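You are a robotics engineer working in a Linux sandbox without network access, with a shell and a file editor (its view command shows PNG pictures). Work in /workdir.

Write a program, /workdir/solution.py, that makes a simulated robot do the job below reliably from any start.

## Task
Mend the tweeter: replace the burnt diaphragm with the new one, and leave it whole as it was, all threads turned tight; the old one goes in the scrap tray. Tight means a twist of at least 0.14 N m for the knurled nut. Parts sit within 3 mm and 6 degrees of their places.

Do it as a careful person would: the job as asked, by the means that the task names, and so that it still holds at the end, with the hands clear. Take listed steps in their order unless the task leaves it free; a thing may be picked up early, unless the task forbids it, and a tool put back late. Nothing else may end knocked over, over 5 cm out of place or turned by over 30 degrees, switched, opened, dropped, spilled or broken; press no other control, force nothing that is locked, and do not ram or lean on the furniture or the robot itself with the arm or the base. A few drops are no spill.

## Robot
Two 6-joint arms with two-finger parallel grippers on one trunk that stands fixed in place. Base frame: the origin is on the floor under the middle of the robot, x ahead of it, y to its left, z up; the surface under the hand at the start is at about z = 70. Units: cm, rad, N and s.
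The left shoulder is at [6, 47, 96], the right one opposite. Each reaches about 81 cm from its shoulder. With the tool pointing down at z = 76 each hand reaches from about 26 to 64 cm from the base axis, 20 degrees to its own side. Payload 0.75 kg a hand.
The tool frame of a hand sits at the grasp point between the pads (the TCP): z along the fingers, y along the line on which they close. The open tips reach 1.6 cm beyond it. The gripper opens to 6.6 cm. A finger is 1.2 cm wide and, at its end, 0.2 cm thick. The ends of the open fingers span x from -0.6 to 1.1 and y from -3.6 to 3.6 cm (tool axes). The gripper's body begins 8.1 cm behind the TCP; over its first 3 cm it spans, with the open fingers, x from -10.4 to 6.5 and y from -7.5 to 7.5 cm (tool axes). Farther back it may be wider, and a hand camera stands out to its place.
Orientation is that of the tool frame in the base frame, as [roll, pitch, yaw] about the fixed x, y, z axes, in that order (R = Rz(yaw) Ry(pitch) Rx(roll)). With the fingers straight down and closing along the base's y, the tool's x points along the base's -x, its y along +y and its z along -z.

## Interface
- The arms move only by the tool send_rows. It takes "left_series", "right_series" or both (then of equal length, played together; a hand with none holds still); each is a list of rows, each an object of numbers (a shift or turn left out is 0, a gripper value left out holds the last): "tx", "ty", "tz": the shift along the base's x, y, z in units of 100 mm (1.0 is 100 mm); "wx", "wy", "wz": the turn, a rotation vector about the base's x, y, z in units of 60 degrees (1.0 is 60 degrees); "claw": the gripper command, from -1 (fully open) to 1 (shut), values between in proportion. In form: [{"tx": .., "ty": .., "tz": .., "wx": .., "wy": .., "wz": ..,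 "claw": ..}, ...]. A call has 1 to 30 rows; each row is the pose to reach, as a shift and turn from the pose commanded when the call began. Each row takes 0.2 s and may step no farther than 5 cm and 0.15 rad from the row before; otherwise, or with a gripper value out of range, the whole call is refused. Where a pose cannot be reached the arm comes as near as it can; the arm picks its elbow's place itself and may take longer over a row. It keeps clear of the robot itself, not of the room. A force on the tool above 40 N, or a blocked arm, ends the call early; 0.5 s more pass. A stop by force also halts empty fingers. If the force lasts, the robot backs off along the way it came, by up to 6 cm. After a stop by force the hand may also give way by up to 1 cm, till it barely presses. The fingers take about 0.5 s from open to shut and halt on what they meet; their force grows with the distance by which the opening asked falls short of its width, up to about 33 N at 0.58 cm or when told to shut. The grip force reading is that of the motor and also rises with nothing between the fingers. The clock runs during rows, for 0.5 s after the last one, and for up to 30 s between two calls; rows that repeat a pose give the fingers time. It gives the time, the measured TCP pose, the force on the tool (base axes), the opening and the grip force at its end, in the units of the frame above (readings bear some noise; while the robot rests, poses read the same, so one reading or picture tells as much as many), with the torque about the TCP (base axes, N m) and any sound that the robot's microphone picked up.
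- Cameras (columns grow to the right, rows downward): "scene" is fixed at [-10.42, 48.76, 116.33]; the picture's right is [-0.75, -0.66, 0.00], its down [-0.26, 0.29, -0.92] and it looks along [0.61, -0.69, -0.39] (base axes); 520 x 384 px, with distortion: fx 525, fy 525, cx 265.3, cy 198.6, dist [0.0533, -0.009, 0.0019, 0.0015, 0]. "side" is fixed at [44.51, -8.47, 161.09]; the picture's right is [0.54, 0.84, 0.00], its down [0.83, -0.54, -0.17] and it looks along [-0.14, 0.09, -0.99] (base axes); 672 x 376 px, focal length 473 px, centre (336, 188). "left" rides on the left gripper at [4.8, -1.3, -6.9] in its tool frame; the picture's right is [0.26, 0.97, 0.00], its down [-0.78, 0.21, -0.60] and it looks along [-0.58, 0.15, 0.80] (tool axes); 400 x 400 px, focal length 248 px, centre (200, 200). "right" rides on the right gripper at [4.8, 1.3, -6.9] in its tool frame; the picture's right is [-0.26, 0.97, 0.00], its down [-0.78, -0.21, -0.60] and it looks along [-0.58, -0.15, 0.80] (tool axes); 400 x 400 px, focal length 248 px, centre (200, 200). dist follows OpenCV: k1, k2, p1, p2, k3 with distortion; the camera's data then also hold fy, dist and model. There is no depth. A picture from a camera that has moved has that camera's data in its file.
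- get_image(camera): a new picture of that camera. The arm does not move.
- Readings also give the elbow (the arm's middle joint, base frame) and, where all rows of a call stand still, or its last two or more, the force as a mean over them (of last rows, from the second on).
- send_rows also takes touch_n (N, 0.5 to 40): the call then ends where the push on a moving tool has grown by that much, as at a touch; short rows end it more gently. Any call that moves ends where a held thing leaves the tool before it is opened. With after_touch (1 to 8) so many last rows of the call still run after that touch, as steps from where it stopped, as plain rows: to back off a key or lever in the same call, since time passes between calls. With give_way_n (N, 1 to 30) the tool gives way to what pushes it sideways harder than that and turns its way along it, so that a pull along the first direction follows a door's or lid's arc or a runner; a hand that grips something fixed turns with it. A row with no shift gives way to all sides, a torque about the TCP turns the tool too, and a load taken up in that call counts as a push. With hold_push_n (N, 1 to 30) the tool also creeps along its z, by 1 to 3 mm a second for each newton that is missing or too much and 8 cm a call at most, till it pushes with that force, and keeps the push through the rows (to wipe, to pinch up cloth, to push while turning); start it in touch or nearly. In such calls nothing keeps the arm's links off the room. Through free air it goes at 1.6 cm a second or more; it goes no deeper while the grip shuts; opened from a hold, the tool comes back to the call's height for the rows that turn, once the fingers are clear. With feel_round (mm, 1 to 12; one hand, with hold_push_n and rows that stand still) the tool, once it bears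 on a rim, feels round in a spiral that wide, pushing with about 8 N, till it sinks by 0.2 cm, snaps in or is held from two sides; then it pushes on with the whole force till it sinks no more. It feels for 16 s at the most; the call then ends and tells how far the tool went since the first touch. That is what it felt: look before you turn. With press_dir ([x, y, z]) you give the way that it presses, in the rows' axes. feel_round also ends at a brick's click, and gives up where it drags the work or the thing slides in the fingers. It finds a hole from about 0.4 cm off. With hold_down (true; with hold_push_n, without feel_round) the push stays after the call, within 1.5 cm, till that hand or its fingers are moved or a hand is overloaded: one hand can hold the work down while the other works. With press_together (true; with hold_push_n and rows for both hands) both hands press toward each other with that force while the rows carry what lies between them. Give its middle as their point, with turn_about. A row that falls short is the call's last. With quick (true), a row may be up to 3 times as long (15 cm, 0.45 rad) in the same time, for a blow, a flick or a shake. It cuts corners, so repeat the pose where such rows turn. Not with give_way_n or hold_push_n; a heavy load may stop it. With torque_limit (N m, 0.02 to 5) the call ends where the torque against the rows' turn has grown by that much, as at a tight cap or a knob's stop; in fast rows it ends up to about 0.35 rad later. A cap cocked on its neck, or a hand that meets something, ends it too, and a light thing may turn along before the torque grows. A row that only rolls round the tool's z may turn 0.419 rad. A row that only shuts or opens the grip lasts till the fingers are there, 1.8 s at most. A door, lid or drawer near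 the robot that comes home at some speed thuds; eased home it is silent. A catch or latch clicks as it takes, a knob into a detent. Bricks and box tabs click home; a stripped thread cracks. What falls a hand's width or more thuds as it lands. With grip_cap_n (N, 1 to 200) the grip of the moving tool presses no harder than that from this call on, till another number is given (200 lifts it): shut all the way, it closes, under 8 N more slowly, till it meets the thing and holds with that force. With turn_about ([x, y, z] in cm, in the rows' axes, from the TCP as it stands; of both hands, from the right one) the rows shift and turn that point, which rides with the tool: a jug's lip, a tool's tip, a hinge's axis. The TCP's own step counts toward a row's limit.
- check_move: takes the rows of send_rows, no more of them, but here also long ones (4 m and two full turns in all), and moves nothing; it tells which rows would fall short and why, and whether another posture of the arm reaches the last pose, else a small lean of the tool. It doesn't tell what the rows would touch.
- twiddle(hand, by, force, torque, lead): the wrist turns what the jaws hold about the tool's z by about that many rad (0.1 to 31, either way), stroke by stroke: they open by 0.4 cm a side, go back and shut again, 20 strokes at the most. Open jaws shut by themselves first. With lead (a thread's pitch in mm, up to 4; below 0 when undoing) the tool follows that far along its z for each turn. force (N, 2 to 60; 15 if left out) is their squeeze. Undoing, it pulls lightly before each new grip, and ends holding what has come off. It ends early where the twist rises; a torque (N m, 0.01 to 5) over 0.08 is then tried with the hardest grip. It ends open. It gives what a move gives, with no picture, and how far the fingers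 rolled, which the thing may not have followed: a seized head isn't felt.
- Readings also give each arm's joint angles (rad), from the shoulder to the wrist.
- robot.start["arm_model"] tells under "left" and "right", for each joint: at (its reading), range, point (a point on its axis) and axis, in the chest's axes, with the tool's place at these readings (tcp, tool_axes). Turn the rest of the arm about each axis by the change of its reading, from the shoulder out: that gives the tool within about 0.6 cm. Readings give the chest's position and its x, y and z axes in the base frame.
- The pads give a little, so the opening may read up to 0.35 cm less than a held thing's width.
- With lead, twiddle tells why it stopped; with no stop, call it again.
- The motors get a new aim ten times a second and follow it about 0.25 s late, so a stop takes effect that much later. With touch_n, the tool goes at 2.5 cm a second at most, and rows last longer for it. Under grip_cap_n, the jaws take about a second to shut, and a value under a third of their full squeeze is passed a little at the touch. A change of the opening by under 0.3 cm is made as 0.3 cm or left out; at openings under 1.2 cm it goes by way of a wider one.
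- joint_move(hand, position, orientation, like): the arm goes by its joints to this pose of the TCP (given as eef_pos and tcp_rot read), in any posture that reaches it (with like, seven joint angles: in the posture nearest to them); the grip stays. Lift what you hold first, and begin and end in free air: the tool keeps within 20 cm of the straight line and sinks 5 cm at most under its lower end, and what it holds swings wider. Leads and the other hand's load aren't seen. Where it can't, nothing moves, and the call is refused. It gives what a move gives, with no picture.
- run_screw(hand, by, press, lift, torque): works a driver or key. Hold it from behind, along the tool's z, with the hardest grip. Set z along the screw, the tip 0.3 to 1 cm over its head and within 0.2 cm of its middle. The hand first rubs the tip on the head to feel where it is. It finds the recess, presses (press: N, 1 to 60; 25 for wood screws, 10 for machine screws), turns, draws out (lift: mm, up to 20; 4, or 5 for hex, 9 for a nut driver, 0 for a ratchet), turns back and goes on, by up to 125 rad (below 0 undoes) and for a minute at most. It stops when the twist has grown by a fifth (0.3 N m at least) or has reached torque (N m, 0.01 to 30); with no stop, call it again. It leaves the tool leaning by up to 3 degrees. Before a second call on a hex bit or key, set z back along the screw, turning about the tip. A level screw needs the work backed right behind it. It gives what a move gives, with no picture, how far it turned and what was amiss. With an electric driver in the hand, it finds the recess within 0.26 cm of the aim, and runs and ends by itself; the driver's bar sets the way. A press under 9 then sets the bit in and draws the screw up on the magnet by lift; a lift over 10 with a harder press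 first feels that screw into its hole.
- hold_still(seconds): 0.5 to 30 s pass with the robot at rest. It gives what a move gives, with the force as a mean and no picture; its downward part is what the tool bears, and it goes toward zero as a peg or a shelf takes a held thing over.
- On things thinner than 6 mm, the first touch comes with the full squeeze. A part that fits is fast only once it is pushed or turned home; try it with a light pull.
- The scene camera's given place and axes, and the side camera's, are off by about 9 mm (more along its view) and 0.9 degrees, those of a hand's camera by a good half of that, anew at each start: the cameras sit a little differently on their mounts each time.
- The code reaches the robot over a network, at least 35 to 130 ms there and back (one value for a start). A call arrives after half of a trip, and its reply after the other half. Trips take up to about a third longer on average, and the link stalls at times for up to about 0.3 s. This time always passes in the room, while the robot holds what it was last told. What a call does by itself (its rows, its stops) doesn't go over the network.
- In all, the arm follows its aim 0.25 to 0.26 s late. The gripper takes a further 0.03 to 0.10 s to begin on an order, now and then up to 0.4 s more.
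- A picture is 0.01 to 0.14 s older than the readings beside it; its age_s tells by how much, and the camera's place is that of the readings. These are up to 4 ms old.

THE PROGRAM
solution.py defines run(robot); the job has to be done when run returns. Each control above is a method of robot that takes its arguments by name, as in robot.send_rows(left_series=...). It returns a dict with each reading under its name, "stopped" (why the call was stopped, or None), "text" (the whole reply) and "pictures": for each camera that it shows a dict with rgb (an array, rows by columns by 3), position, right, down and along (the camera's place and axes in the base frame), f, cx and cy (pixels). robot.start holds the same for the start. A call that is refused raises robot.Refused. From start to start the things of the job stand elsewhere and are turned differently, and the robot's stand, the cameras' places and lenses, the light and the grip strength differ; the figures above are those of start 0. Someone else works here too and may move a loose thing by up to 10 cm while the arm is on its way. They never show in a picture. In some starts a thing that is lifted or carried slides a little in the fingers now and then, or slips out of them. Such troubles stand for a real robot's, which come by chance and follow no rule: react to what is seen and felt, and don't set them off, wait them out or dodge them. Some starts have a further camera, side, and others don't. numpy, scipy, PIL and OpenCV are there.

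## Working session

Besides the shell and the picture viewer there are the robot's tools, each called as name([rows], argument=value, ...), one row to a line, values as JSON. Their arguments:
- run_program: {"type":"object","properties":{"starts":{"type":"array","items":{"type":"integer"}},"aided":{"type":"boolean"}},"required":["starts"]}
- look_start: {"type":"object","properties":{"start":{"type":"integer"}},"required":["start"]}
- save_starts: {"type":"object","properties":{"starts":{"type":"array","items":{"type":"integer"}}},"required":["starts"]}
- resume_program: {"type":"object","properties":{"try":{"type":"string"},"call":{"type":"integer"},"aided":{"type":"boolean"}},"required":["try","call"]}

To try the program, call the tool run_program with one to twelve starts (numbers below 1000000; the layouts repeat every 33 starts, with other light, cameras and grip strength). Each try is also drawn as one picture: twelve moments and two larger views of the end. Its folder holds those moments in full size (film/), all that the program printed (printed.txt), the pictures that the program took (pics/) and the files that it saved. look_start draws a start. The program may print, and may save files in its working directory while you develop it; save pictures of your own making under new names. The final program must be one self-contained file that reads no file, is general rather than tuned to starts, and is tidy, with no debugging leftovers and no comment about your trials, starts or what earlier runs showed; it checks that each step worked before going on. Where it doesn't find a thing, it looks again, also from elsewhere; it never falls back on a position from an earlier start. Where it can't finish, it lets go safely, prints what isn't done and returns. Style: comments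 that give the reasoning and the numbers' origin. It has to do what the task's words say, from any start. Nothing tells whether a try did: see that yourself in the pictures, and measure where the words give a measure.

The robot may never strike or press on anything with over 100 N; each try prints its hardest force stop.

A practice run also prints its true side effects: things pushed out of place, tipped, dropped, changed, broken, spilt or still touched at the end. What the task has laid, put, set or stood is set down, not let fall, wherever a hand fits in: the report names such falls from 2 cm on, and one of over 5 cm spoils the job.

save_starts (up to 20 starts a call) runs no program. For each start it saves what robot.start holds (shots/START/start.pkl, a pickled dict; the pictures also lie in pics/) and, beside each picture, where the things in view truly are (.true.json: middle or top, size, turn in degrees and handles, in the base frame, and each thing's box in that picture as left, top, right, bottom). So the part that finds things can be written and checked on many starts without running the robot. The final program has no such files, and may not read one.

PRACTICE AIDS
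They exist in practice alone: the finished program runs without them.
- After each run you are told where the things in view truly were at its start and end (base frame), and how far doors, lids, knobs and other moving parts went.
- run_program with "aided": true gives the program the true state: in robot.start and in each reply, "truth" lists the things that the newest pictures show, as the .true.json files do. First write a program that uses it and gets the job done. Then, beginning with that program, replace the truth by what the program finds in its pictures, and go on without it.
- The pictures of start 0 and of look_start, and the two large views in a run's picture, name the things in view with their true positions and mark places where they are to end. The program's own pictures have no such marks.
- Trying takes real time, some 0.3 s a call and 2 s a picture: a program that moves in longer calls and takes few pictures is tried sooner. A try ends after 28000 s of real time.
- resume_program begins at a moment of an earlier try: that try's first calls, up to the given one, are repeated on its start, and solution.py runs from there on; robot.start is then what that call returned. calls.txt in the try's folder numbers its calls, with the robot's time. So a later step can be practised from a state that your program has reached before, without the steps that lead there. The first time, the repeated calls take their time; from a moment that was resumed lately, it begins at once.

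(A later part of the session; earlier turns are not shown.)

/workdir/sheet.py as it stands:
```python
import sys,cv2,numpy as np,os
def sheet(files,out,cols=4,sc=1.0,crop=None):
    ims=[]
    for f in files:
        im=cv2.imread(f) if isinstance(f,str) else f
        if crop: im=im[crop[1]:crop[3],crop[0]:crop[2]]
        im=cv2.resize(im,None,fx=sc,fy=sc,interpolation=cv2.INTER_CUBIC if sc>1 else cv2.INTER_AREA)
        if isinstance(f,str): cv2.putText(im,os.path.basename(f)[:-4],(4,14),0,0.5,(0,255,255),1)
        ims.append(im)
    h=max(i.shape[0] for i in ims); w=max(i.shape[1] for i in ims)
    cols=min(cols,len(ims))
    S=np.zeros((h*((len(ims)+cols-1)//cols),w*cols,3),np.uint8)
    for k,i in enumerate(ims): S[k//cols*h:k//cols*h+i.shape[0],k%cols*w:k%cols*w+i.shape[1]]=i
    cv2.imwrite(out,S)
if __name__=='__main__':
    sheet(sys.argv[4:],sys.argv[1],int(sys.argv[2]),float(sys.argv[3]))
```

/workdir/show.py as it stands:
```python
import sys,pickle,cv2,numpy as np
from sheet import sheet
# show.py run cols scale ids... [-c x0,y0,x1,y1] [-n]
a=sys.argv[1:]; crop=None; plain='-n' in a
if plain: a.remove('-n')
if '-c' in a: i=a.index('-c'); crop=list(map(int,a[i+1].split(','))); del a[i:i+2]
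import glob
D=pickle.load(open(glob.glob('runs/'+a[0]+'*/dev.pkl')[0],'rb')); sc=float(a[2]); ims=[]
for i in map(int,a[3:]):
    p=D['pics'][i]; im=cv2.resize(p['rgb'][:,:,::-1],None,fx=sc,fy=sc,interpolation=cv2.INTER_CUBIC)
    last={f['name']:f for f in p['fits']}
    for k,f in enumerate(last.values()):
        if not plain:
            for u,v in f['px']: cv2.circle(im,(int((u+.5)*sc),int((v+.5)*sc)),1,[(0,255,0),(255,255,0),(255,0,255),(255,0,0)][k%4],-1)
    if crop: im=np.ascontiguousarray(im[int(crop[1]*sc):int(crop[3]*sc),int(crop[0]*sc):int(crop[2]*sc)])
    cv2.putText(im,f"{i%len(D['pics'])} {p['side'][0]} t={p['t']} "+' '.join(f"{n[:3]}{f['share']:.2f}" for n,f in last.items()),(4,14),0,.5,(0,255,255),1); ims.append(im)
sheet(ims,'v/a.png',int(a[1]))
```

run_program(starts=[1,3,5,6,7,8,9,10,11,12,21,31], aided=true)

```text
start 1: the program ran to its end; ended at 360 s after 215 calls; force stops 0; side effects: none; picture: runs/016_start1/film.png
truly, at the start (base frame, cm): new diaphragm middle [36.9, -12.8, 72.0], turned 68.0 degrees; black back cover middle [43.5, -2.0, 76.0], turned -90.0 degrees; knurled nut middle [43.5, 1.0, 77.5], turned -90.0 degrees; knurled nut middle [43.5, -5.0, 77.5], turned -90.0 degrees; burnt diaphragm middle [43.5, -2.0, 75.2], turned -90.0 degrees; scrap top [44.5, 13.0, 71.6], turned -90.0 degrees; scrap tray middle [44.5, 13.0, 72.6], turned -90.0 degrees; driver magnet middle [43.5, -2.0, 74.6], turned -90.0 degrees; small yellow t-shirt middle [41.2, -42.1, 72.6], its own corners (two of the hem, then the upper outer ends) [[43.0, -42.9, 70.1], [39.6, -37.1, 70.1], [37.4, -33.4, 70.5], [47.8, -49.4, 70.1]], the middle of its top edge [41.1, -30.6, 70.1], 24% lying open; tweeter leaflet middle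 [61.0, -2.0, 84.5], turned -90.0 degrees; service board middle [51.0, -2.0, 71.0], turned -90.0 degrees
truly, at the end (base frame, cm): new diaphragm middle [36.9, -12.8, 72.0], turned 68.0 degrees; black back cover middle [43.6, -2.1, 76.0], turned -90.0 degrees; knurled nut middle [44.0, -2.4, 77.5], turned 13.0 degrees; knurled nut middle [43.9, -11.3, 71.9], turned -178.0 degrees; burnt diaphragm middle [43.6, -2.1, 75.2], turned -90.0 degrees; scrap top [44.5, 13.0, 71.6], turned -90.0 degrees; small yellow t-shirt middle [41.2, -42.1, 72.6], its own corners (two of the hem, then the upper outer ends) [[43.0, -42.9, 70.1], [39.6, -37.1, 70.1], [37.4, -33.4, 70.5], [47.8, -49.4, 70.1]], the middle of its top edge [41.1, -30.6, 70.1], 24% lying open; driver magnet middle [43.6, -2.1, 74.6], turned -90.0 degrees; service board middle [51.0, -2.0, 71.0], turned -90.0 degrees; scrap tray middle [44.5, 13.0, 72.6], turned -90.0 degrees; tweeter leaflet middle [61.0, -2.0, 84.5], turned -90.0 degrees; paint brush middle [66.0, -38.0, 70.8], turned 5.0 degrees
Looking again: the left nut is not between the fingers.
Looking again: the left nut is not between the fingers.
Traceback (most recent call last):
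  File "solution.py", line 1666, in run
    checkpoint(job,k); job.bring(thing,place)
                       ~~~~~~~~~^^^^^^^^^^^^^
  File "solution.py", line 1526, in bring
    self.find(each)
    ~~~~~~~~~^^^^^^
  File "solution.py", line 1236, in find
    raise Trouble(f"the {thing.name} can't be found")
<run_path>.Trouble: the left nut can't be found

start 3: the program ran to its end; ended at 358 s after 199 calls; force stops 0; side effects: hd old was dropped, not set down; picture: runs/016_start3/film.png
truly, at the start (base frame, cm): new diaphragm middle [41.7, -1.8, 72.0], turned -152.0 degrees; black back cover middle [43.5, 8.0, 76.0], turned -90.0 degrees; knurled nut middle [43.5, 11.0, 77.5], turned -90.0 degrees; knurled nut middle [43.5, 5.0, 77.5], turned -90.0 degrees; burnt diaphragm middle [43.5, 8.0, 75.2], turned -90.0 degrees; scrap top [44.5, 23.0, 71.6], turned -90.0 degrees; driver magnet middle [43.5, 8.0, 74.6], turned -90.0 degrees; scrap tray middle [44.5, 23.0, 72.6], turned -90.0 degrees; tweeter leaflet middle [61.0, 8.0, 84.5], turned -90.0 degrees; service board middle [51.0, 8.0, 71.0], turned -90.0 degrees; small yellow t-shirt middle [41.2, -32.1, 72.6], its own corners (two of the hem, then the upper outer ends) [[43.0, -32.9, 70.1], [39.6, -27.0, 70.1], [37.4, -23.4, 70.5], [47.8, -39.4, 70.1]], the middle of its top edge [41.1, -20.6, 70.1], 24% lying open
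truly, at the end (base frame, cm): new diaphragm middle [41.7, -1.8, 72.0], turned -152.0 degrees; black back cover middle [34.3, 24.3, 71.9], turned -90.0 degrees; knurled nut middle [34.2, 16.5, 71.9], turned -142.0 degrees; knurled nut middle [34.3, 11.5, 71.9], turned -111.0 degrees; burnt diaphragm middle [49.2, 0.3, 6.8], turned -146.0 degrees; scrap top [44.5, 23.0, 71.6], turned -90.0 degrees; small yellow t-shirt middle [41.2, -32.1, 72.6], its own corners (two of the hem, then the upper outer ends) [[43.0, -32.9, 70.1], [39.6, -27.0, 70.1], [37.4, -23.4, 70.5], [47.8, -39.4, 70.1]], the middle of its top edge [41.1, -20.6, 70.1], 24% lying open; driver magnet middle [43.6, 7.9, 74.6], turned -90.0 degrees; service board middle [51.0, 8.0, 71.0], turned -90.0 degrees; tweeter leaflet middle [61.0, 8.0, 84.5], turned -90.0 degrees; scrap tray middle [44.5, 23.0, 72.6], turned -90.0 degrees; paint brush middle [66.0, -28.0, 70.8], turned 5.0 degrees; sponge middle [82.9, -10.5, 71.6]
Looking again: the scrap tray is not where it was.
Looking again: the burnt diaphragm has slipped out of the fingers.
Traceback (most recent call last):
  File "solution.py", line 1666, in run
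    checkpoint(job,k); job.bring(thing,place)
                       ~~~~~~~~~^^^^^^^^^^^^^
  File "solution.py", line 1526, in bring
    self.find(each)
    ~~~~~~~~~^^^^^^
  File "solution.py", line 1236, in find
    raise Trouble(f"the {thing.name} can't be found")
<run_path>.Trouble: the burnt diaphragm can't be found

start 5: the program ran to its end; ended at 672 s after 338 calls; force stops 0; side effects: hd old is still touched; picture: runs/016_start5/film.png
truly, at the start (base frame, cm): new diaphragm middle [39.2, -19.7, 72.0], turned -3.0 degrees; black back cover middle [38.5, -2.0, 76.0], turned -90.0 degrees; knurled nut middle [38.5, 1.0, 77.5], turned -90.0 degrees; knurled nut middle [38.5, -5.0, 77.5], turned -90.0 degrees; burnt diaphragm middle [38.5, -2.0, 75.2], turned -90.0 degrees; scrap top [39.5, 13.0, 71.6], turned -90.0 degrees; scrap tray middle [39.5, 13.0, 72.6], turned -90.0 degrees; driver magnet middle [38.5, -2.0, 74.6], turned -90.0 degrees; tweeter leaflet middle [56.0, -2.0, 84.5], turned -90.0 degrees; service board middle [46.0, -2.0, 71.0], turned -90.0 degrees; small yellow t-shirt middle [36.2, -42.1, 72.6], its own corners (two of the hem, then the upper outer ends) [[38.0, -42.9, 70.1], [34.6, -37.1, 70.1], [32.4, -33.4, 70.5], [42.8, -49.4, 70.1]], the middle of its top edge [36.1, -30.6, 70.1], 24% lying open
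truly, at the end (base frame, cm): new diaphragm middle [39.2, -19.7, 72.0], turned -3.0 degrees; black back cover middle [29.9, -18.5, 71.9], turned -90.0 degrees; knurled nut middle [32.5, -11.5, 71.9], turned -133.0 degrees; knurled nut middle [38.0, -11.6, 71.9], turned 26.0 degrees; burnt diaphragm middle [38.8, 12.9, 81.5], turned 91.0 degrees; scrap top [39.5, 13.0, 71.6], turned -90.0 degrees; scrap tray middle [39.5, 13.0, 72.6], turned -90.0 degrees; driver magnet middle [38.5, -2.0, 74.6], turned -90.0 degrees; service board middle [46.0, -2.0, 71.0], turned -90.0 degrees; tweeter leaflet middle [56.0, -2.0, 84.5], turned -90.0 degrees; small yellow t-shirt middle [36.2, -42.1, 72.6], its own corners (two of the hem, then the upper outer ends) [[38.0, -42.9, 70.1], [34.6, -37.1, 70.1], [32.4, -33.4, 70.5], [42.8, -49.4, 70.1]], the middle of its top edge [36.1, -30.6, 70.1], 24% lying open; paint brush middle [61.0, -38.0, 70.8], turned 5.0 degrees
Looking again: the scrap tray is not where it was.
Looking again: the scrap tray is not where it was.
Looking again: the scrap tray is not where it was.
Looking again: the scrap tray is not where it was.
Looking again: the scrap tray is not where it was.
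Looking again: the scrap tray is not where it was.
Looking again: the scrap tray is not where it was.
Looking again: the scrap tray is not where it was.
Looking again: the scrap tray is not where it was.
Looking again: the scrap tray is not where it was.
Looking again: the scrap tray is not where it was.
Looking again: the scrap tray is not where it was.
Looking again: the scrap tray is not where it was.
Looking again: the scrap tray is not where it was.
Looking again: the scrap tray is not where it was.
Looking again: the scrap tray is not where it was.
Looking again: the scrap tray is not where it was.
Looking again: the scrap tray is not where it was.
Looking again: the scrap tray is not where it was.
Traceback (most recent call last):
  File "solution.py", line 1666, in run
    checkpoint(job,k); job.bring(thing,place)
                       ~~~~~~~~~^^^^^^^^^^^^^
  File "solution.py", line 1534, in bring
    raise Trouble(f"the {thing.name} couldn't be brought {place}")
<run_path>.Trouble: the burnt diaphragm couldn't be brought in the tray

start 6: the program ran to its end; ended at 455 s after 254 calls; force stops 0; side effects: hd old is still touched; picture: runs/016_start6/film.png
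truly, at the start (base frame, cm): new diaphragm middle [37.1, -4.1, 72.0], turned 41.0 degrees; black back cover middle [38.5, 8.0, 76.0], turned -90.0 degrees; knurled nut middle [38.5, 11.0, 77.5], turned -90.0 degrees; knurled nut middle [38.5, 5.0, 77.5], turned -90.0 degrees; burnt diaphragm middle [38.5, 8.0, 75.2], turned -90.0 degrees; scrap top [39.5, 23.0, 71.6], turned -90.0 degrees; scrap tray middle [39.5, 23.0, 72.6], turned -90.0 degrees; driver magnet middle [38.5, 8.0, 74.6], turned -90.0 degrees; tweeter leaflet middle [56.0, 8.0, 84.5], turned -90.0 degrees; service board middle [46.0, 8.0, 71.0], turned -90.0 degrees; small yellow t-shirt middle [36.2, -32.1, 72.6], its own corners (two of the hem, then the upper outer ends) [[38.0, -32.9, 70.1], [34.6, -27.1, 70.1], [32.4, -23.4, 70.5], [42.8, -39.4, 70.1]], the middle of its top edge [36.1, -20.6, 70.1], 24% lying open
truly, at the end (base frame, cm): new diaphragm middle [37.1, -4.1, 72.0], turned 41.0 degrees; black back cover middle [29.4, 25.3, 71.9], turned -91.0 degrees; knurled nut middle [30.9, 19.4, 71.9], turned -87.0 degrees; knurled nut middle [30.9, 14.5, 71.9], turned -142.0 degrees; burnt diaphragm middle [30.3, 30.2, 96.3], turned 0.0 degrees; scrap top [39.5, 23.0, 71.6], turned -90.0 degrees; small yellow t-shirt middle [36.2, -32.1, 72.6], its own corners (two of the hem, then the upper outer ends) [[38.0, -32.9, 70.1], [34.6, -27.1, 70.1], [32.4, -23.4, 70.5], [42.8, -39.4, 70.1]], the middle of its top edge [36.1, -20.6, 70.1], 24% lying open; driver magnet middle [38.5, 8.0, 74.6], turned -90.0 degrees; scrap tray middle [39.5, 23.0, 72.6], turned -90.0 degrees; service board middle [46.0, 8.0, 71.0], turned -90.0 degrees; tweeter leaflet middle [56.0, 8.0, 84.5], turned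 -90.0 degrees; paint brush middle [61.0, -28.0, 70.8], turned 5.0 degrees
Looking again: the scrap tray is not where it was.
Looking again: the scrap tray is not where it was.
Looking again: the scrap tray is not where it was.
Traceback (most recent call last):
  File "solution.py", line 1666, in run
    checkpoint(job,k); job.bring(thing,place)
                       ~~~~~~~~~^^^^^^^^^^^^^
  File "solution.py", line 1526, in bring
    self.find(each)
    ~~~~~~~~~^^^^^^
  File "solution.py", line 1236, in find
    raise Trouble(f"the {thing.name} can't be found")
<run_path>.Trouble: the scrap tray can't be found

start 7: the program ran to its end; ended at 588 s after 374 calls; force stops 0; side effects: none; picture: runs/016_start7/film.png
truly, at the start (base frame, cm): new diaphragm middle [29.9, -11.5, 72.0], turned -20.0 degrees; black back cover middle [33.5, -2.0, 76.0], turned -90.0 degrees; knurled nut middle [33.5, 1.0, 77.5], turned -90.0 degrees; knurled nut middle [33.5, -5.0, 77.5], turned -90.0 degrees; burnt diaphragm middle [33.5, -2.0, 75.2], turned -90.0 degrees; scrap top [34.5, 13.0, 71.6], turned -90.0 degrees; scrap tray middle [34.5, 13.0, 72.6], turned -90.0 degrees; tweeter leaflet middle [51.0, -2.0, 84.5], turned -90.0 degrees; driver magnet middle [33.5, -2.0, 74.6], turned -90.0 degrees; service board middle [41.0, -2.0, 71.0], turned -90.0 degrees; small yellow t-shirt middle [31.2, -42.1, 72.6], its own corners (two of the hem, then the upper outer ends) [[33.0, -42.9, 70.1], [29.6, -37.1, 70.1], [27.4, -33.4, 70.5], [37.8, -49.4, 70.1]], the middle of its top edge [31.1, -30.6, 70.1], 24% lying open; paint brush middle [56.0, -38.0, 70.8], turned 5.0 degrees; sponge middle [69.4, -22.9, 71.6]
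truly, at the end (base frame, cm): new diaphragm middle [33.5, -1.8, 75.2], turned 90.0 degrees; black back cover middle [33.4, -1.9, 76.0], turned -89.0 degrees; knurled nut middle [33.5, 1.1, 77.5], turned -162.0 degrees; knurled nut middle [33.5, -4.9, 77.5], turned -177.0 degrees; burnt diaphragm middle [34.3, 12.9, 72.4], turned -90.0 degrees; scrap top [34.4, 13.0, 71.6], turned -90.0 degrees; small yellow t-shirt middle [31.2, -42.1, 72.6], its own corners (two of the hem, then the upper outer ends) [[33.0, -42.9, 70.1], [29.6, -37.1, 70.1], [27.4, -33.4, 70.5], [37.8, -49.4, 70.1]], the middle of its top edge [31.1, -30.6, 70.1], 24% lying open; scrap tray middle [34.4, 13.0, 72.6], turned -90.0 degrees; driver magnet middle [33.5, -1.9, 74.6], turned -90.0 degrees; paint brush middle [56.0, -38.0, 70.8], turned 5.0 degrees; tweeter leaflet middle [51.0, -2.0, 84.5], turned -90.0 degrees; service board middle [41.0, -2.0, 71.0], turned -90.0 degrees
Looking again: the new diaphragm is not where it was.
done 588.4

start 8: the program ran to its end; ended at 737 s after 492 calls; force stops 0; side effects: none; picture: runs/016_start8/film.png
truly, at the start (base frame, cm): new diaphragm middle [40.2, -20.5, 72.0], turned -112.0 degrees; black back cover middle [43.5, -2.0, 76.0], turned -90.0 degrees; knurled nut middle [43.5, 1.0, 77.5], turned -90.0 degrees; knurled nut middle [43.5, -5.0, 77.5], turned -90.0 degrees; burnt diaphragm middle [43.5, -2.0, 75.2], turned -90.0 degrees; scrap top [44.5, 13.0, 71.6], turned -90.0 degrees; scrap tray middle [44.5, 13.0, 72.6], turned -90.0 degrees; driver magnet middle [43.5, -2.0, 74.6], turned -90.0 degrees; service board middle [51.0, -2.0, 71.0], turned -90.0 degrees; tweeter leaflet middle [61.0, -2.0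, 84.5], turned -90.0 degrees; small yellow t-shirt middle [41.2, -42.1, 72.6], its own corners (two of the hem, then the upper outer ends) [[43.0, -42.9, 70.1], [39.6, -37.1, 70.1], [37.4, -33.4, 70.5], [47.8, -49.4, 70.1]], the middle of its top edge [41.1, -30.6, 70.1], 24% lying open
truly, at the end (base frame, cm): new diaphragm middle [43.6, -2.0, 75.2], turned 89.0 degrees; black back cover middle [43.5, -2.0, 76.0], turned -90.0 degrees; knurled nut middle [43.6, 1.0, 77.5], turned -172.0 degrees; knurled nut middle [43.5, -5.0, 77.5], turned 148.0 degrees; burnt diaphragm middle [44.6, 12.6, 72.4], turned 91.0 degrees; scrap top [44.5, 13.0, 71.6], turned -90.0 degrees; small yellow t-shirt middle [41.2, -42.1, 72.6], its own corners (two of the hem, then the upper outer ends) [[43.0, -42.9, 70.1], [39.6, -37.1, 70.1], [37.4, -33.4, 70.5], [47.8, -49.4, 70.1]], the middle of its top edge [41.1, -30.6, 70.1], 24% lying open; scrap tray middle [44.5, 13.0, 72.6], turned -90.0 degrees; driver magnet middle [43.5, -2.0, 74.6], turned -91.0 degrees; service board middle [51.0, -2.0, 71.0], turned -90.0 degrees
done 736.5

start 9: the program ran to its end; ended at 642 s after 393 calls; force stops 0; side effects: none; picture: runs/016_start9/film.png
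truly, at the start (base frame, cm): new diaphragm middle [41.0, -18.4, 72.0], turned -18.0 degrees; black back cover middle [43.5, -2.0, 76.0], turned -90.0 degrees; knurled nut middle [43.5, 1.0, 77.5], turned -90.0 degrees; knurled nut middle [43.5, -5.0, 77.5], turned -90.0 degrees; burnt diaphragm middle [43.5, -2.0, 75.2], turned -90.0 degrees; scrap top [44.5, 13.0, 71.6], turned -90.0 degrees; scrap tray middle [44.5, 13.0, 72.6], turned -90.0 degrees; small yellow t-shirt middle [41.2, -42.1, 72.6], its own corners (two of the hem, then the upper outer ends) [[43.0, -42.9, 70.1], [39.6, -37.0, 70.1], [37.4, -33.4, 70.5], [47.8, -49.4, 70.1]], the middle of its top edge [41.1, -30.6, 70.1], 24% lying open; driver magnet middle [43.5, -2.0, 74.6], turned -90.0 degrees; tweeter leaflet middle [61.0, -2.0, 84.5], turned -90.0 degrees; service board middle [51.0, -2.0, 71.0], turned -90.0 degrees; paint brush middle [66.0, -38.0, 70.8], turned 5.0 degrees; sponge middle [78.8, -24.0, 71.6]
truly, at the end (base frame, cm): new diaphragm middle [43.6, -2.0, 75.2], turned -91.0 degrees; black back cover middle [43.6, -2.1, 76.0], turned -91.0 degrees; knurled nut middle [43.6, 1.0, 77.5], turned -164.0 degrees; knurled nut middle [43.4, -5.0, 77.5], turned -130.0 degrees; burnt diaphragm middle [44.6, 12.7, 72.4], turned 90.0 degrees; scrap top [44.3, 13.0, 71.6], turned -90.0 degrees; small yellow t-shirt middle [41.2, -42.1, 72.6], its own corners (two of the hem, then the upper outer ends) [[43.0, -42.9, 70.1], [39.6, -37.0, 70.1], [37.4, -33.4, 70.5], [47.8, -49.4, 70.1]], the middle of its top edge [41.1, -30.6, 70.1], 24% lying open; scrap tray middle [44.3, 13.0, 72.6], turned -90.0 degrees; driver magnet middle [43.5, -2.0, 74.6], turned -91.0 degrees; service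 board middle [51.0, -2.0, 71.0], turned -90.0 degrees
done 642.3

start 10: the program ran to its end; ended at 362 s after 189 calls; force stops 0; side effects: hd old was dropped, not set down; picture: runs/016_start10/film.png
truly, at the start (base frame, cm): new diaphragm middle [32.5, -12.5, 72.0], turned -16.0 degrees; black back cover middle [33.5, -2.0, 76.0], turned -90.0 degrees; knurled nut middle [33.5, 1.0, 77.5], turned -90.0 degrees; knurled nut middle [33.5, -5.0, 77.5], turned -90.0 degrees; burnt diaphragm middle [33.5, -2.0, 75.2], turned -90.0 degrees; scrap top [34.5, 13.0, 71.6], turned -90.0 degrees; scrap tray middle [34.5, 13.0, 72.6], turned -90.0 degrees; tweeter leaflet middle [51.0, -2.0, 84.5], turned -90.0 degrees; driver magnet middle [33.5, -2.0, 74.6], turned -90.0 degrees; service board middle [41.0, -2.0, 71.0], turned -90.0 degrees; small yellow t-shirt middle [31.2, -42.1, 72.6], its own corners (two of the hem, then the upper outer ends) [[33.0, -42.9, 70.1], [29.6, -37.1, 70.1], [27.4, -33.4, 70.5], [37.8, -49.4, 70.1]], the middle of its top edge [31.1, -30.6, 70.1], 24% lying open
truly, at the end (base frame, cm): new diaphragm middle [32.5, -12.5, 72.0], turned -16.0 degrees; black back cover middle [25.7, -21.5, 71.9], turned -179.0 degrees; knurled nut middle [36.9, -18.4, 71.9], turned -103.0 degrees; knurled nut middle [31.5, -18.4, 71.9], turned 162.0 degrees; burnt diaphragm middle [24.5, 6.8, 72.0], turned -19.0 degrees; scrap top [34.5, 13.0, 71.6], turned -90.0 degrees; scrap tray middle [34.5, 13.0, 72.6], turned -90.0 degrees; driver magnet middle [33.5, -2.0, 74.6], turned -90.0 degrees; small yellow t-shirt middle [31.2, -42.1, 72.6], its own corners (two of the hem, then the upper outer ends) [[33.0, -42.9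, 70.1], [29.6, -37.1, 70.1], [27.4, -33.4, 70.5], [37.8, -49.4, 70.1]], the middle of its top edge [31.1, -30.6, 70.1], 24% lying open; service board middle [41.0, -2.0, 71.0], turned -90.0 degrees; tweeter leaflet middle [51.0, -2.0, 84.5], turned -90.0 degrees; paint brush middle [56.0, -38.0, 70.8], turned 5.0 degrees
Looking again: the scrap tray is not where it was.
Looking again: the scrap tray is not where it was.
Looking again: the scrap tray is not where it was.
Looking again: the scrap tray is not where it was.
Looking again: the scrap tray is not where it was.
Looking again: the burnt diaphragm has slipped out of the fingers.
~^^^^^^^^^^^^^^^^^^^^^^^^^
  File "solution.py", line 1587, in <lambda>
    old=getattr(cls,name,None); setattr(cls,name,lambda s,*a,**k:f(old,s,*a,**k))
                                                                 ~^^^^^^^^^^^^^^
  File "solution.py", line 1645, in _
    r=old(s,arms,thing,place); print(f' {hd()} PLAN {thing.name} {place}: {r[0].side} grasp yaw {np.degrees(yaw_of(thing.pose@thing.kind.grasps[r[1]])):.0f} lean {180-np.degrees(tilt_of(thing.kind.grasps[r[1]])):.0f} -> {fmt(r[2])} {r[3]}'); return r
  File "solution.py", line 1069, in plan
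    raise Trouble(f"no hand can bring the {thing.name} {place}")
<run_path>.Trouble: no hand can bring the burnt diaphragm in the tray

start 11: the program ran to its end; ended at 426 s after 242 calls; force stops 0; side effects: hd old on the floor; hd old was dropped, not set down; picture: runs/016_start11/film.png
truly, at the start (base frame, cm): new diaphragm middle [37.8, -17.5, 72.0], turned 151.0 degrees; black back cover middle [38.5, 3.0, 76.0], turned -90.0 degrees; knurled nut middle [38.5, 6.0, 77.5], turned -90.0 degrees; knurled nut middle [38.5, 0.0, 77.5], turned -90.0 degrees; burnt diaphragm middle [38.5, 3.0, 75.2], turned -90.0 degrees; scrap top [35.5, 15.2, 71.6], turned 171.0 degrees; driver magnet middle [38.5, 3.0, 74.6], turned -90.0 degrees; scrap tray middle [35.5, 15.2, 72.6], turned 171.0 degrees; tweeter leaflet middle [56.0, 3.0, 84.5], turned -90.0 degrees; small yellow t-shirt middle [36.2, -37.1, 72.6], its own corners (two of the hem, then the upper outer ends) [[38.0, -37.9, 70.1], [34.6, -32.1, 70.1], [32.4, -28.4, 70.5], [42.8, -44.4, 70.1]], the middle of its top edge [36.1, -25.6, 70.1], 24% lying open; service board middle [46.0, 3.0, 71.0], turned -90.0 degrees; paint brush middle [61.0, -33.0, 70.8], turned 5.0 degrees
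truly, at the end (base frame, cm): new diaphragm middle [37.8, -17.5, 72.0], turned 151.0 degrees; black back cover middle [29.5, -13.5, 71.9], turned 91.0 degrees; knurled nut middle [42.5, 11.4, 71.9], turned -171.0 degrees; knurled nut middle [41.9, -7.6, 71.9], turned -102.0 degrees; burnt diaphragm middle [15.7, 106.5, 2.4], turned 18.0 degrees; scrap top [32.7, 17.9, 71.6], turned 154.0 degrees; small yellow t-shirt middle [36.2, -37.1, 72.6], its own corners (two of the hem, then the upper outer ends) [[38.0, -37.9, 70.1], [34.6, -32.1, 70.1], [32.4, -28.4, 70.5], [42.8, -44.4, 70.1]], the middle of its top edge [36.1, -25.6, 70.1], 24% lying open; driver magnet middle [38.5, 3.0, 74.6], turned -89.0 degrees; service board middle [46.0, 3.0, 71.0], turned -90.0 degrees; tweeter leaflet middle [55.9, 3.0, 84.5], turned -90.0 degrees; scrap tray middle [32.7, 17.9, 72.6], turned 154.0 degrees; paint brush middle [61.0, -33.0, 70.8], turned 5.0 degrees; sponge middle [76.1, -16.8, 71.6]
Looking again: the scrap tray is not where it was.
Looking again: the burnt diaphragm has slipped out of the fingers.
Traceback (most recent call last):
  File "solution.py", line 1666, in run
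    checkpoint(job,k); job.bring(thing,place)
                       ~~~~~~~~~^^^^^^^^^^^^^
  File "solution.py", line 1526, in bring
    self.find(each)
    ~~~~~~~~~^^^^^^
  File "solution.py", line 1236, in find
    raise Trouble(f"the {thing.name} can't be found")
<run_path>.Trouble: the burnt diaphragm can't be found

start 12: the program ran to its end; ended at 126 s after 67 calls; force stops 0; side effects: none; picture: runs/016_start12/film.png
truly, at the start (base frame, cm): new diaphragm middle [41.0, -12.6, 72.0], turned -47.0 degrees; black back cover middle [43.5, -2.0, 76.0], turned -90.0 degrees; knurled nut middle [43.5, 1.0, 77.5], turned -90.0 degrees; knurled nut middle [43.5, -5.0, 77.5], turned -90.0 degrees; burnt diaphragm middle [43.5, -2.0, 75.2], turned -90.0 degrees; scrap top [44.5, 13.0, 71.6], turned -90.0 degrees; scrap tray middle [44.5, 13.0, 72.6], turned -90.0 degrees; driver magnet middle [43.5, -2.0, 74.6], turned -90.0 degrees; small yellow t-shirt middle [41.2, -42.1, 72.6], its own corners (two of the hem, then the upper outer ends) [[43.0, -42.9, 70.1], [39.6, -37.0, 70.1], [37.4, -33.4, 70.5], [47.8, -49.4, 70.1]], the middle of its top edge [41.1, -30.6, 70.1], 24% lying open; tweeter leaflet middle [61.0, -2.0, 84.5], turned -90.0 degrees; service board middle [51.0, -2.0, 71.0], turned -90.0 degrees
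truly, at the end (base frame, cm): new diaphragm middle [41.0, -12.6, 72.0], turned -47.0 degrees; black back cover middle [43.5, -2.0, 76.0], turned -90.0 degrees; knurled nut middle [43.5, 0.9, 77.5], turned -90.0 degrees; knurled nut middle [33.4, -10.5, 71.9], turned -162.0 degrees; burnt diaphragm middle [43.5, -2.1, 75.2], turned -90.0 degrees; scrap top [44.5, 13.0, 71.6], turned -90.0 degrees; driver magnet middle [43.5, -2.1, 74.6], turned -90.0 degrees; service board middle [51.0, -2.0, 71.0], turned -90.0 degrees; scrap tray middle [44.5, 13.0, 72.6], turned -90.0 degrees; tweeter leaflet middle [61.0, -2.0, 84.5], turned -90.0 degrees; small yellow t-shirt middle [41.2, -42.1, 72.6], its own corners (two of the hem, then the upper outer ends) [[43.0, -42.9, 70.1], [39.6, -37.0, 70.1], [37.4, -33.4, 70.5], [47.8, -49.4, 70.1]], the middle of its top edge [41.1, -30.6, 70.1], 24% lying open; paint brush middle [66.0, -38.0, 70.8], turned 5.0 degrees
~~~~~~~~~~~~~~^^^^^^^^^^^^^^^^^^^^^^^^^
  File "solution.py", line 1587, in <lambda>
    old=getattr(cls,name,None); setattr(cls,name,lambda s,*a,**k:f(old,s,*a,**k))
                                                                 ~^^^^^^^^^^^^^^
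  File "solution.py", line 1645, in _
    r=old(s,arms,thing,place); print(f' {hd()} PLAN {thing.name} {place}: {r[0].side} grasp yaw {np.degrees(yaw_of(thing.pose@thing.kind.grasps[r[1]])):.0f} lean {180-np.degrees(tilt_of(thing.kind.grasps[r[1]])):.0f} -> {fmt(r[2])} {r[3]}'); return r
  File "solution.py", line 1069, in plan
    raise Trouble(f"no hand can bring the {thing.name} {place}")
<run_path>.Trouble: no hand can bring the left nut aside

start 21: the program ran to its end; ended at 628 s after 402 calls; force stops 0; side effects: none; picture: runs/016_start21/film.png
truly, at the start (base frame, cm): new diaphragm middle [40.2, -16.9, 72.0], turned -177.0 degrees; black back cover middle [38.5, -2.0, 76.0], turned -90.0 degrees; knurled nut middle [38.5, 1.0, 77.5], turned -90.0 degrees; knurled nut middle [38.5, -5.0, 77.5], turned -90.0 degrees; burnt diaphragm middle [38.5, -2.0, 75.2], turned -90.0 degrees; scrap top [36.9, 9.9, 71.6], turned 4.0 degrees; scrap tray middle [36.9, 9.9, 72.6], turned 4.0 degrees; driver magnet middle [38.5, -2.0, 74.6], turned -90.0 degrees; tweeter leaflet middle [56.0, -2.0, 84.5], turned -90.0 degrees; service board middle [46.0, -2.0, 71.0], turned -90.0 degrees; small yellow t-shirt middle [36.2, -42.1, 72.6], its own corners (two of the hem, then the upper outer ends) [[38.0, -42.9, 70.1], [34.6, -37.1, 70.1], [32.4, -33.4, 70.5], [42.8, -49.4, 70.1]], the middle of its top edge [36.1, -30.6, 70.1], 24% lying open
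truly, at the end (base frame, cm): new diaphragm middle [38.6, -1.9, 75.2], turned 89.0 degrees; black back cover middle [38.4, -2.0, 76.0], turned -91.0 degrees; knurled nut middle [38.6, 1.0, 77.5], turned -173.0 degrees; knurled nut middle [38.5, -5.0, 77.5], turned 147.0 degrees; burnt diaphragm middle [36.0, 10.7, 72.4], turned 95.0 degrees; scrap top [36.7, 10.0, 71.6], turned 4.0 degrees; small yellow t-shirt middle [36.2, -42.1, 72.6], its own corners (two of the hem, then the upper outer ends) [[38.0, -42.9, 70.1], [34.6, -37.1, 70.1], [32.4, -33.4, 70.5], [42.8, -49.4, 70.1]], the middle of its top edge [36.1, -30.6, 70.1], 24% lying open; scrap tray middle [36.7, 10.0, 72.6], turned 4.0 degrees; driver magnet middle [38.5, -2.0, 74.6], turned -91.0 degrees; tweeter leaflet middle [56.0, -2.0, 84.5], turned -90.0 degrees; service board middle [46.0, -2.0, 71.0], turned -90.0 degrees; paint brush middle [61.0, -38.0, 70.8], turned 5.0 degrees
done 628.2

start 31: the program ran to its end; ended at 625 s after 385 calls; force stops 0; side effects: none; picture: runs/016_start31/film.png
truly, at the start (base frame, cm): new diaphragm middle [34.5, -0.3, 72.0], turned -87.0 degrees; black back cover middle [43.5, -2.0, 76.0], turned -90.0 degrees; knurled nut middle [43.5, 1.0, 77.5], turned -90.0 degrees; knurled nut middle [43.5, -5.0, 77.5], turned -90.0 degrees; burnt diaphragm middle [43.5, -2.0, 75.2], turned -90.0 degrees; scrap top [44.5, 13.0, 71.6], turned -90.0 degrees; driver magnet middle [43.5, -2.0, 74.6], turned -90.0 degrees; tweeter leaflet middle [61.0, -2.0, 84.5], turned -90.0 degrees; service board middle [51.0, -2.0, 71.0], turned -90.0 degrees; scrap tray middle [44.5, 13.0, 72.6], turned -90.0 degrees; small yellow t-shirt middle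 [41.2, -42.1, 72.6], its own corners (two of the hem, then the upper outer ends) [[43.0, -42.9, 70.1], [39.6, -37.1, 70.1], [37.4, -33.4, 70.5], [47.8, -49.4, 70.1]], the middle of its top edge [41.1, -30.6, 70.1], 24% lying open; paint brush middle [66.0, -38.0, 70.8], turned 5.0 degrees
truly, at the end (base frame, cm): new diaphragm middle [43.6, -2.0, 75.2], turned 89.0 degrees; black back cover middle [43.5, -2.0, 76.0], turned -91.0 degrees; knurled nut middle [43.6, 1.0, 77.5], turned -158.0 degrees; knurled nut middle [43.4, -5.0, 77.5], turned -133.0 degrees; burnt diaphragm middle [44.8, 12.9, 72.4], turned 90.0 degrees; scrap top [44.9, 13.0, 71.6], turned -90.0 degrees; small yellow t-shirt middle [41.2, -42.1, 72.6], its own corners (two of the hem, then the upper outer ends) [[43.0, -42.9, 70.1], [39.6, -37.1, 70.1], [37.4, -33.4, 70.5], [47.8, -49.4, 70.1]], the middle of its top edge [41.1, -30.6, 70.1], 24% lying open; scrap tray middle [44.9, 13.0, 72.6], turned -90.0 degrees; driver magnet middle [43.5, -2.0, 74.6], turned -91.0 degrees; service board middle [51.0, -2.0, 71.0], turned -90.0 degrees
done 625.2
```

```bash
cd /workdir; cat > lg.sh <<'E'
#!/bin/sh
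# lg.sh RUN PATTERN before after
grep -m1 -B$3 -A$4 -E "$2" runs/$1/log.txt | sed 's/  */ /g' | cut -c1-${5:-200}
E
chmod +x lg.sh; for s in 3 11; do echo == $s; ./lg.sh 016_start$s "slipped" 22 3; done
```

```text
== 3
 #120 t=242.3 pic 30 cover (aside) 1.00/99 [-9.21 16.36 -0.06] y-0.0 t0.1 d[-0.01 0.03 -0.06] true [-9.3 16.4 -0.05] y-0 t0
=== checkpoint 3 at call 120 t=242.3
 #120 t=242.3 PLAN burnt diaphragm in the tray: left grasp yaw -90 lean 0 -> [ 0.96 14.94 0.42] y0.2 t0.0 in the tray
 #122 t=245.6 pic 31 l magnet 1.00/69 innov mm [-0.2 0.3 -0.2] deg [0. 0. 0.]
 #124 t=249.0 settle True calls 1 miss mm [ 0.8 0.7 -0.6] deg [-0.1 0.2 -0. ]
 #125 t=249.0 pic 32 l magnet 0.98/43 innov mm [-0.1 0.3 0.3] deg [-0.1 0. 0. ]
 #126 t=250.4 shut tool [-0.06 -0.36 5.18] w4.69 g33.2 F[5.3, -4.2, 0.4] M[0.17, 0.16, 0.03] lag[ 0 -31 -3 1 0 -1]
 #127 t=253.7 push to [-0.06 -0.36 9.68] tool [-0.13 -0.25 9.57] w4.69 g32.6 F[-0.9, 1.3, -4.5] M[-0.08, -0.13, -0.03] lag[ 0 -56 -10 3 0 -1]
 #128 t=253.7 pic 33 l magnet not seen [(0.93, 15), (0.93, 15)]
 #128 t=253.7 pic 33 burnt diaphragm (in the hand) 0.89/72 [-0.12 0.12 7.63] y-0.1 t0.2 d[ 0.01 -0.01 0.04] true [-0.1 0.1 7.65] y-0 t0
 #128 t=253.7 PLAN burnt diaphragm in the tray: left grasp yaw -90 lean 0 -> [ 0.96 14.94 0.42] y0.2 t0.0 in the tray
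 #130 t=257.1 pic 34 scrap tray (aside) 1.00/18 NOT SEEN at [ 0.96 14.94 0.02] y0.2 t0.0 true [ 0.9 15.1 -0. ] y-0 t0
Looking again: the scrap tray is not where it was.
 #132 t=260.8 pic 35 l magnet 1.00/50 innov mm [ 0.8 0. -0.2] deg [-0.1 -0. -0.1]
 #134 t=263.9 pic 36 l magnet 1.00/29 innov mm [ 0. -0.1 -0.2] deg [ 0. -0. -0.1]
 #136 t=267.5 pic 37 l magnet not seen [(0.0, 0)]
 #138 t=272.5 pic 38 l magnet 1.00/46 innov mm [-0.3 0.3 0.2] deg [-0.1 0. 0.2]
 #142 t=278.2 pic 40 l magnet not seen [(1.0, 10), (1.0, 10)]
 #146 t=284.7 pic 42 l magnet not seen [(0.0, 0), (0.0, 0)]
 #147 t=287.4 STOPPED stopped in row 6 (left hand): the held thing left the tool; the commanded pose is now the measured one
 #147 t=287.4 SOUND ['heard: thud, thud, thud']
 #148 t=288.2 reset moved [ 0.01 -0. 0. ] tool [-11.3 7.19 17.84] w0.0 g24.7 F[-0.3, 0.7, -0.3] M[-0.03, 0.02, 0.0] lag[ 0 -21 -8 1 1 -1]
Looking again: the burnt diaphragm has slipped out of the fingers.
 #150 t=289.9 pic 43 l magnet 0.98/51 innov mm [-0.4 0.1 -0. ] deg [-0. 0. 0.2]
 #150 t=289.9 pic 43 scrap tray (aside) 1.00/88 [ 1. 15.01 -0.12] y-0.0 t0.2 d[ 0.25 0.01 -0.12] true [ 0.9 15.1 -0. ] y-0 t0
 #152 t=292.0 pic 44 l magnet 1.00/73 innov mm [ 0.3 -0.5 -0.1] deg [-0. -0.1 -0.1]
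== 11
Looking again: the scrap tray is not where it was.
 #155 t=298.8 pic 33 l magnet 1.00/76 innov mm [-0.7 0.2 -0.2] deg [ 0. 0.1 -0. ]
 #157 t=301.8 pic 34 l magnet 1.00/33 innov mm [0.2 0.1 0. ] deg [ 0. -0. -0.]
 #160 t=308.0 pic 35 r magnet 1.00/113 innov mm [ 0.8 -0.7 -0.3] deg [-0. 0.1 0.7]
 #160 t=308.0 pic 35 scrap tray (aside) 0.18/39 0.21/42 NOT SEEN at [-6. 11.75 0. ] y-72.0 t0.0 true [-5.54 15. -0. ] y-117 t0
 #163 t=314.6 pic 36 l magnet 1.00/59 innov mm [ 0.6 -0.1 -0.3] deg [-0.1 -0. 0.2]
 #163 t=314.6 pic 36 scrap tray (aside) 0.15/41 0.32/38 NOT SEEN at [-1.75 15.25 0. ] y12.0 t0.0 true [-5.54 15. -0. ] y-117 t0
 #165 t=317.3 pic 37 l magnet 1.00/33 innov mm [-0.5 -0.5 -0.3] deg [ 0.1 0. -0.1]
 #165 t=317.3 pic 37 scrap tray (aside) 0.40/30 0.34/32 NOT SEEN at [-9.75 22.25 0. ] y-0.0 t0.0 true [-5.54 15. -0. ] y-117 t0
 #167 t=320.6 pic 38 scrap tray (aside) 0.41/29 0.34/29 NOT SEEN at [-0.75 14.5 0. ] y-0.0 t0.0 true [-5.54 15. -0. ] y-117 t0
 #169 t=323.2 pic 39 scrap tray (aside) 0.12/17 0.37/19 NOT SEEN at [-8.25 12. 0. ] y-0.0 t0.0 true [-5.54 15. -0. ] y-117 t0
 #171 t=327.2 pic 40 l magnet not seen [(0.0, 0)]
 #171 t=327.2 pic 40 scrap tray (aside) 0.25/20 0.24/29 NOT SEEN at [-8.25 13.75 0. ] y-0.0 t0.0 true [-5.54 15. -0. ] y-117 t0
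 #174 t=335.2 pic 41 r magnet 0.98/51 innov mm [ 0. 0.1 -0.2] deg [ 0. -0. 0.]
 #176 t=337.1 pic 42 r magnet 1.00/52 innov mm [-0.3 0. -0.7] deg [ 0. 0.1 -0.2]
 #183 t=347.8 pic 45 l magnet 1.00/39 innov mm [0.4 0.4 0.3] deg [-0. -0.1 -0.1]
 #185 t=350.4 pic 46 l magnet 1.00/46 innov mm [-0.4 -0.1 -0.8] deg [-0.1 0.1 0.1]
 #191 t=360.2 pic 49 l magnet not seen [(1.0, 17)]
 #191 t=360.2 pic 49 scrap tray (aside) 0.39/49 0.37/49 NOT SEEN at [ 1. 14.5 0. ] y72.0 t0.0 true [-5.54 15. -0. ] y-117 t0
 #192 t=365.7 STOPPED stopped in row 19 (left hand): the held thing left the tool; the commanded pose is now the measured one
 #192 t=365.7 SOUND ['heard: thud, thud, thud']
 #193 t=366.6 reset moved [ 0.02 -0.06 0. ] tool [-7.33 24.12 24.7 ] w0.0 g25.8 F[2.8, -2.6, 1.3] M[0.13, 0.1, -0.02] lag[ 0 -15 -5 -1 1 1]
Looking again: the burnt diaphragm has slipped out of the fingers.
 #195 t=368.2 pic 50 l magnet 1.00/68 innov mm [0.2 0.1 0.3] deg [ 0. 0. -0.]
 #195 t=368.2 pic 50 scrap tray (aside) 1.00/82 [-5.58 14.95 -0.17] y63.6 t0.4 d[ 0.17 -0.05 -0.17] true [-5.54 15. -0. ] y-117 t0
 #197 t=370.3 pic 51 burnt diaphragm (aside) 0.28/65 0.37/84 NOT SEEN at [ 0. 20.75 0. ] y72.0 t0.0 true [-20.99 103.88 -69.65] y107 t90
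```

```bash
cd /workdir && python3 show.py 016_start3 5 0.8 33 34 35 36 37 38 39 40 41 42; cp v/a.png v/b.png; python3 show.py 016_start11 5 0.8 13 30 31 32 33 34 37 45 48 49; grep -E "scrap tray|PLAN" runs/016_start11/log.txt | sed 's/  */ /g' | cut -c1-200 | head -14;  ./lg.sh 016_start10 "slipped" 12 14
```

```text
 #16 t=21.1 pic 6 scrap tray (aside) 0.27/55 0.97/33 [-3.87 13.31 0.04] y-8.5 t0.1 d[1.88 1.81 0.04] true [-3. 12.2 -0. ] y-99 t0
 #31 t=42.0 PLAN right nut aside: right grasp yaw 90 lean 0 -> [ 3.5 -10.5 0. ] y-0.0 t0.0 aside
 #62 t=116.0 PLAN right nut aside: right grasp yaw -140 lean 0 -> [ 3.5 -10.5 0. ] y-0.0 t0.0 aside
 #69 t=127.9 PLAN left nut aside: left grasp yaw -90 lean 0 -> [4.3 8.5 0. ] y-0.0 t0.0 aside
 #95 t=199.9 PLAN left nut aside: left grasp yaw 108 lean 0 -> [4.3 8.5 0. ] y-0.0 t0.0 aside
 #119 t=235.3 PLAN cover aside: right grasp yaw -90 lean 0 -> [ -9.3 -16.5 0. ] y180.0 t0.0 aside
 #128 t=252.7 PLAN cover aside: right grasp yaw -90 lean 0 -> [ -9.3 -16.5 0. ] y180.0 t0.0 aside
 #136 t=267.8 PLAN burnt diaphragm in the tray: left grasp yaw -90 lean 0 -> [-3.87 13.31 0.44] y81.5 t0.0 in the tray
 #151 t=293.1 PLAN burnt diaphragm in the tray: left grasp yaw -91 lean 0 -> [-3.87 13.31 0.44] y81.5 t0.0 in the tray
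 #153 t=296.4 pic 32 scrap tray (aside) 0.23/31 0.30/30 NOT SEEN at [-3.87 13.31 0.04] y-8.5 t0.0 true [-5.54 15. -0. ] y-117 t0
Looking again: the scrap tray is not where it was.
 #160 t=308.0 pic 35 scrap tray (aside) 0.18/39 0.21/42 NOT SEEN at [-6. 11.75 0. ] y-72.0 t0.0 true [-5.54 15. -0. ] y-117 t0
 #163 t=314.6 pic 36 scrap tray (aside) 0.15/41 0.32/38 NOT SEEN at [-1.75 15.25 0. ] y12.0 t0.0 true [-5.54 15. -0. ] y-117 t0
 #165 t=317.3 pic 37 scrap tray (aside) 0.40/30 0.34/32 NOT SEEN at [-9.75 22.25 0. ] y-0.0 t0.0 true [-5.54 15. -0. ] y-117 t0
Looking again: the scrap tray is not where it was.
 #173 t=333.7 pic 45 l magnet 1.00/73 innov mm [ 0.1 0.1 -0.1] deg [-0. -0. -0.1]
 #175 t=336.8 pic 46 l magnet 1.00/42 innov mm [ 0.1 -0.1 0.1] deg [-0. -0. -0.]
 #178 t=343.5 pic 47 r magnet 1.00/112 innov mm [ 0.3 -0. 0.1] deg [ 0. 0. -0.]
 #178 t=343.5 pic 47 scrap tray (aside) 0.95/55 [ 0.94 14.94 0.03] y0.4 t0.2 d[0.19 0.69 0.03] true [ 1. 15. -0.] y-0 t0
 #178 t=343.5 PLAN burnt diaphragm in the tray: left grasp yaw -0 lean 0 -> [ 0.94 14.94 0.43] y0.4 t0.0 in the tray
 #181 t=349.9 pic 48 scrap tray (aside) 1.00/23 NOT SEEN at [ 0.94 14.94 0.03] y0.4 t0.0 true [ 1. 15. -0.] y-0 t0
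Looking again: the scrap tray is not where it was.
 #183 t=353.5 pic 49 l magnet 1.00/75 innov mm [-0.5 -0.7 0. ] deg [-0. 0. 0.1]
 #184 t=357.4 STOPPED stopped in row 11 (left hand): the held thing left the tool; the commanded pose is now the measured one
 #184 t=357.4 SOUND ['heard: thud']
 #185 t=358.2 reset moved [ 0.07 0.03 -0.02] tool [-8.37 9.52 31.94] w0.0 g25.6 F[1.8, -3.5, 1.3] M[0.1, 0.08, 0.02] lag[ -2 -24 -4 0 -1 -2]
Looking again: the burnt diaphragm has slipped out of the fingers.
 #187 t=360.1 pic 50 l magnet 1.00/68 innov mm [-0.1 0.2 -0.3] deg [ 0.1 0. -0.1]
 #187 t=360.1 pic 50 scrap tray (aside) 1.00/83 [ 1.05 14.96 -0.14] y0.1 t0.1 d[ 0.05 0.21 -0.14] true [ 1. 15. -0.] y-0 t0
 #189 t=361.9 pic 51 l magnet 1.00/49 innov mm [-0. -0.7 0.2] deg [-0.1 -0. 0.1]
 #189 t=361.9 pic 51 burnt diaphragm (aside) 0.46/84 0.99/84 [-8.94 8.76 0.03] y71.0 t0.4 d[ 0.56 -0.24 0.03] true [-9. 8.8 -0.05] y71 t0
~^^^^^^^^^^^^^^^^^^^^^^^^^
 File "solution.py", line 1587, in <lambda>
 old=getattr(cls,name,None); setattr(cls,name,lambda s,*a,**k:f(old,s,*a,**k))
 ~^^^^^^^^^^^^^^
 File "solution.py", line 1645, in _
 r=old(s,arms,thing,place); print(f' {hd()} PLAN {thing.name} {place}: {r[0].side} grasp yaw {np.degrees(yaw_of(thing.pose@thing.kind.grasps[r[1]])):.0f} lean {180-np.degrees(tilt_of(thing.kind.grasps
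 File "solution.py", line 1069, in plan
 raise Trouble(f"no hand can bring the {thing.name} {place}")
<run_path>.Trouble: no hand can bring the burnt diaphragm in the tray
```

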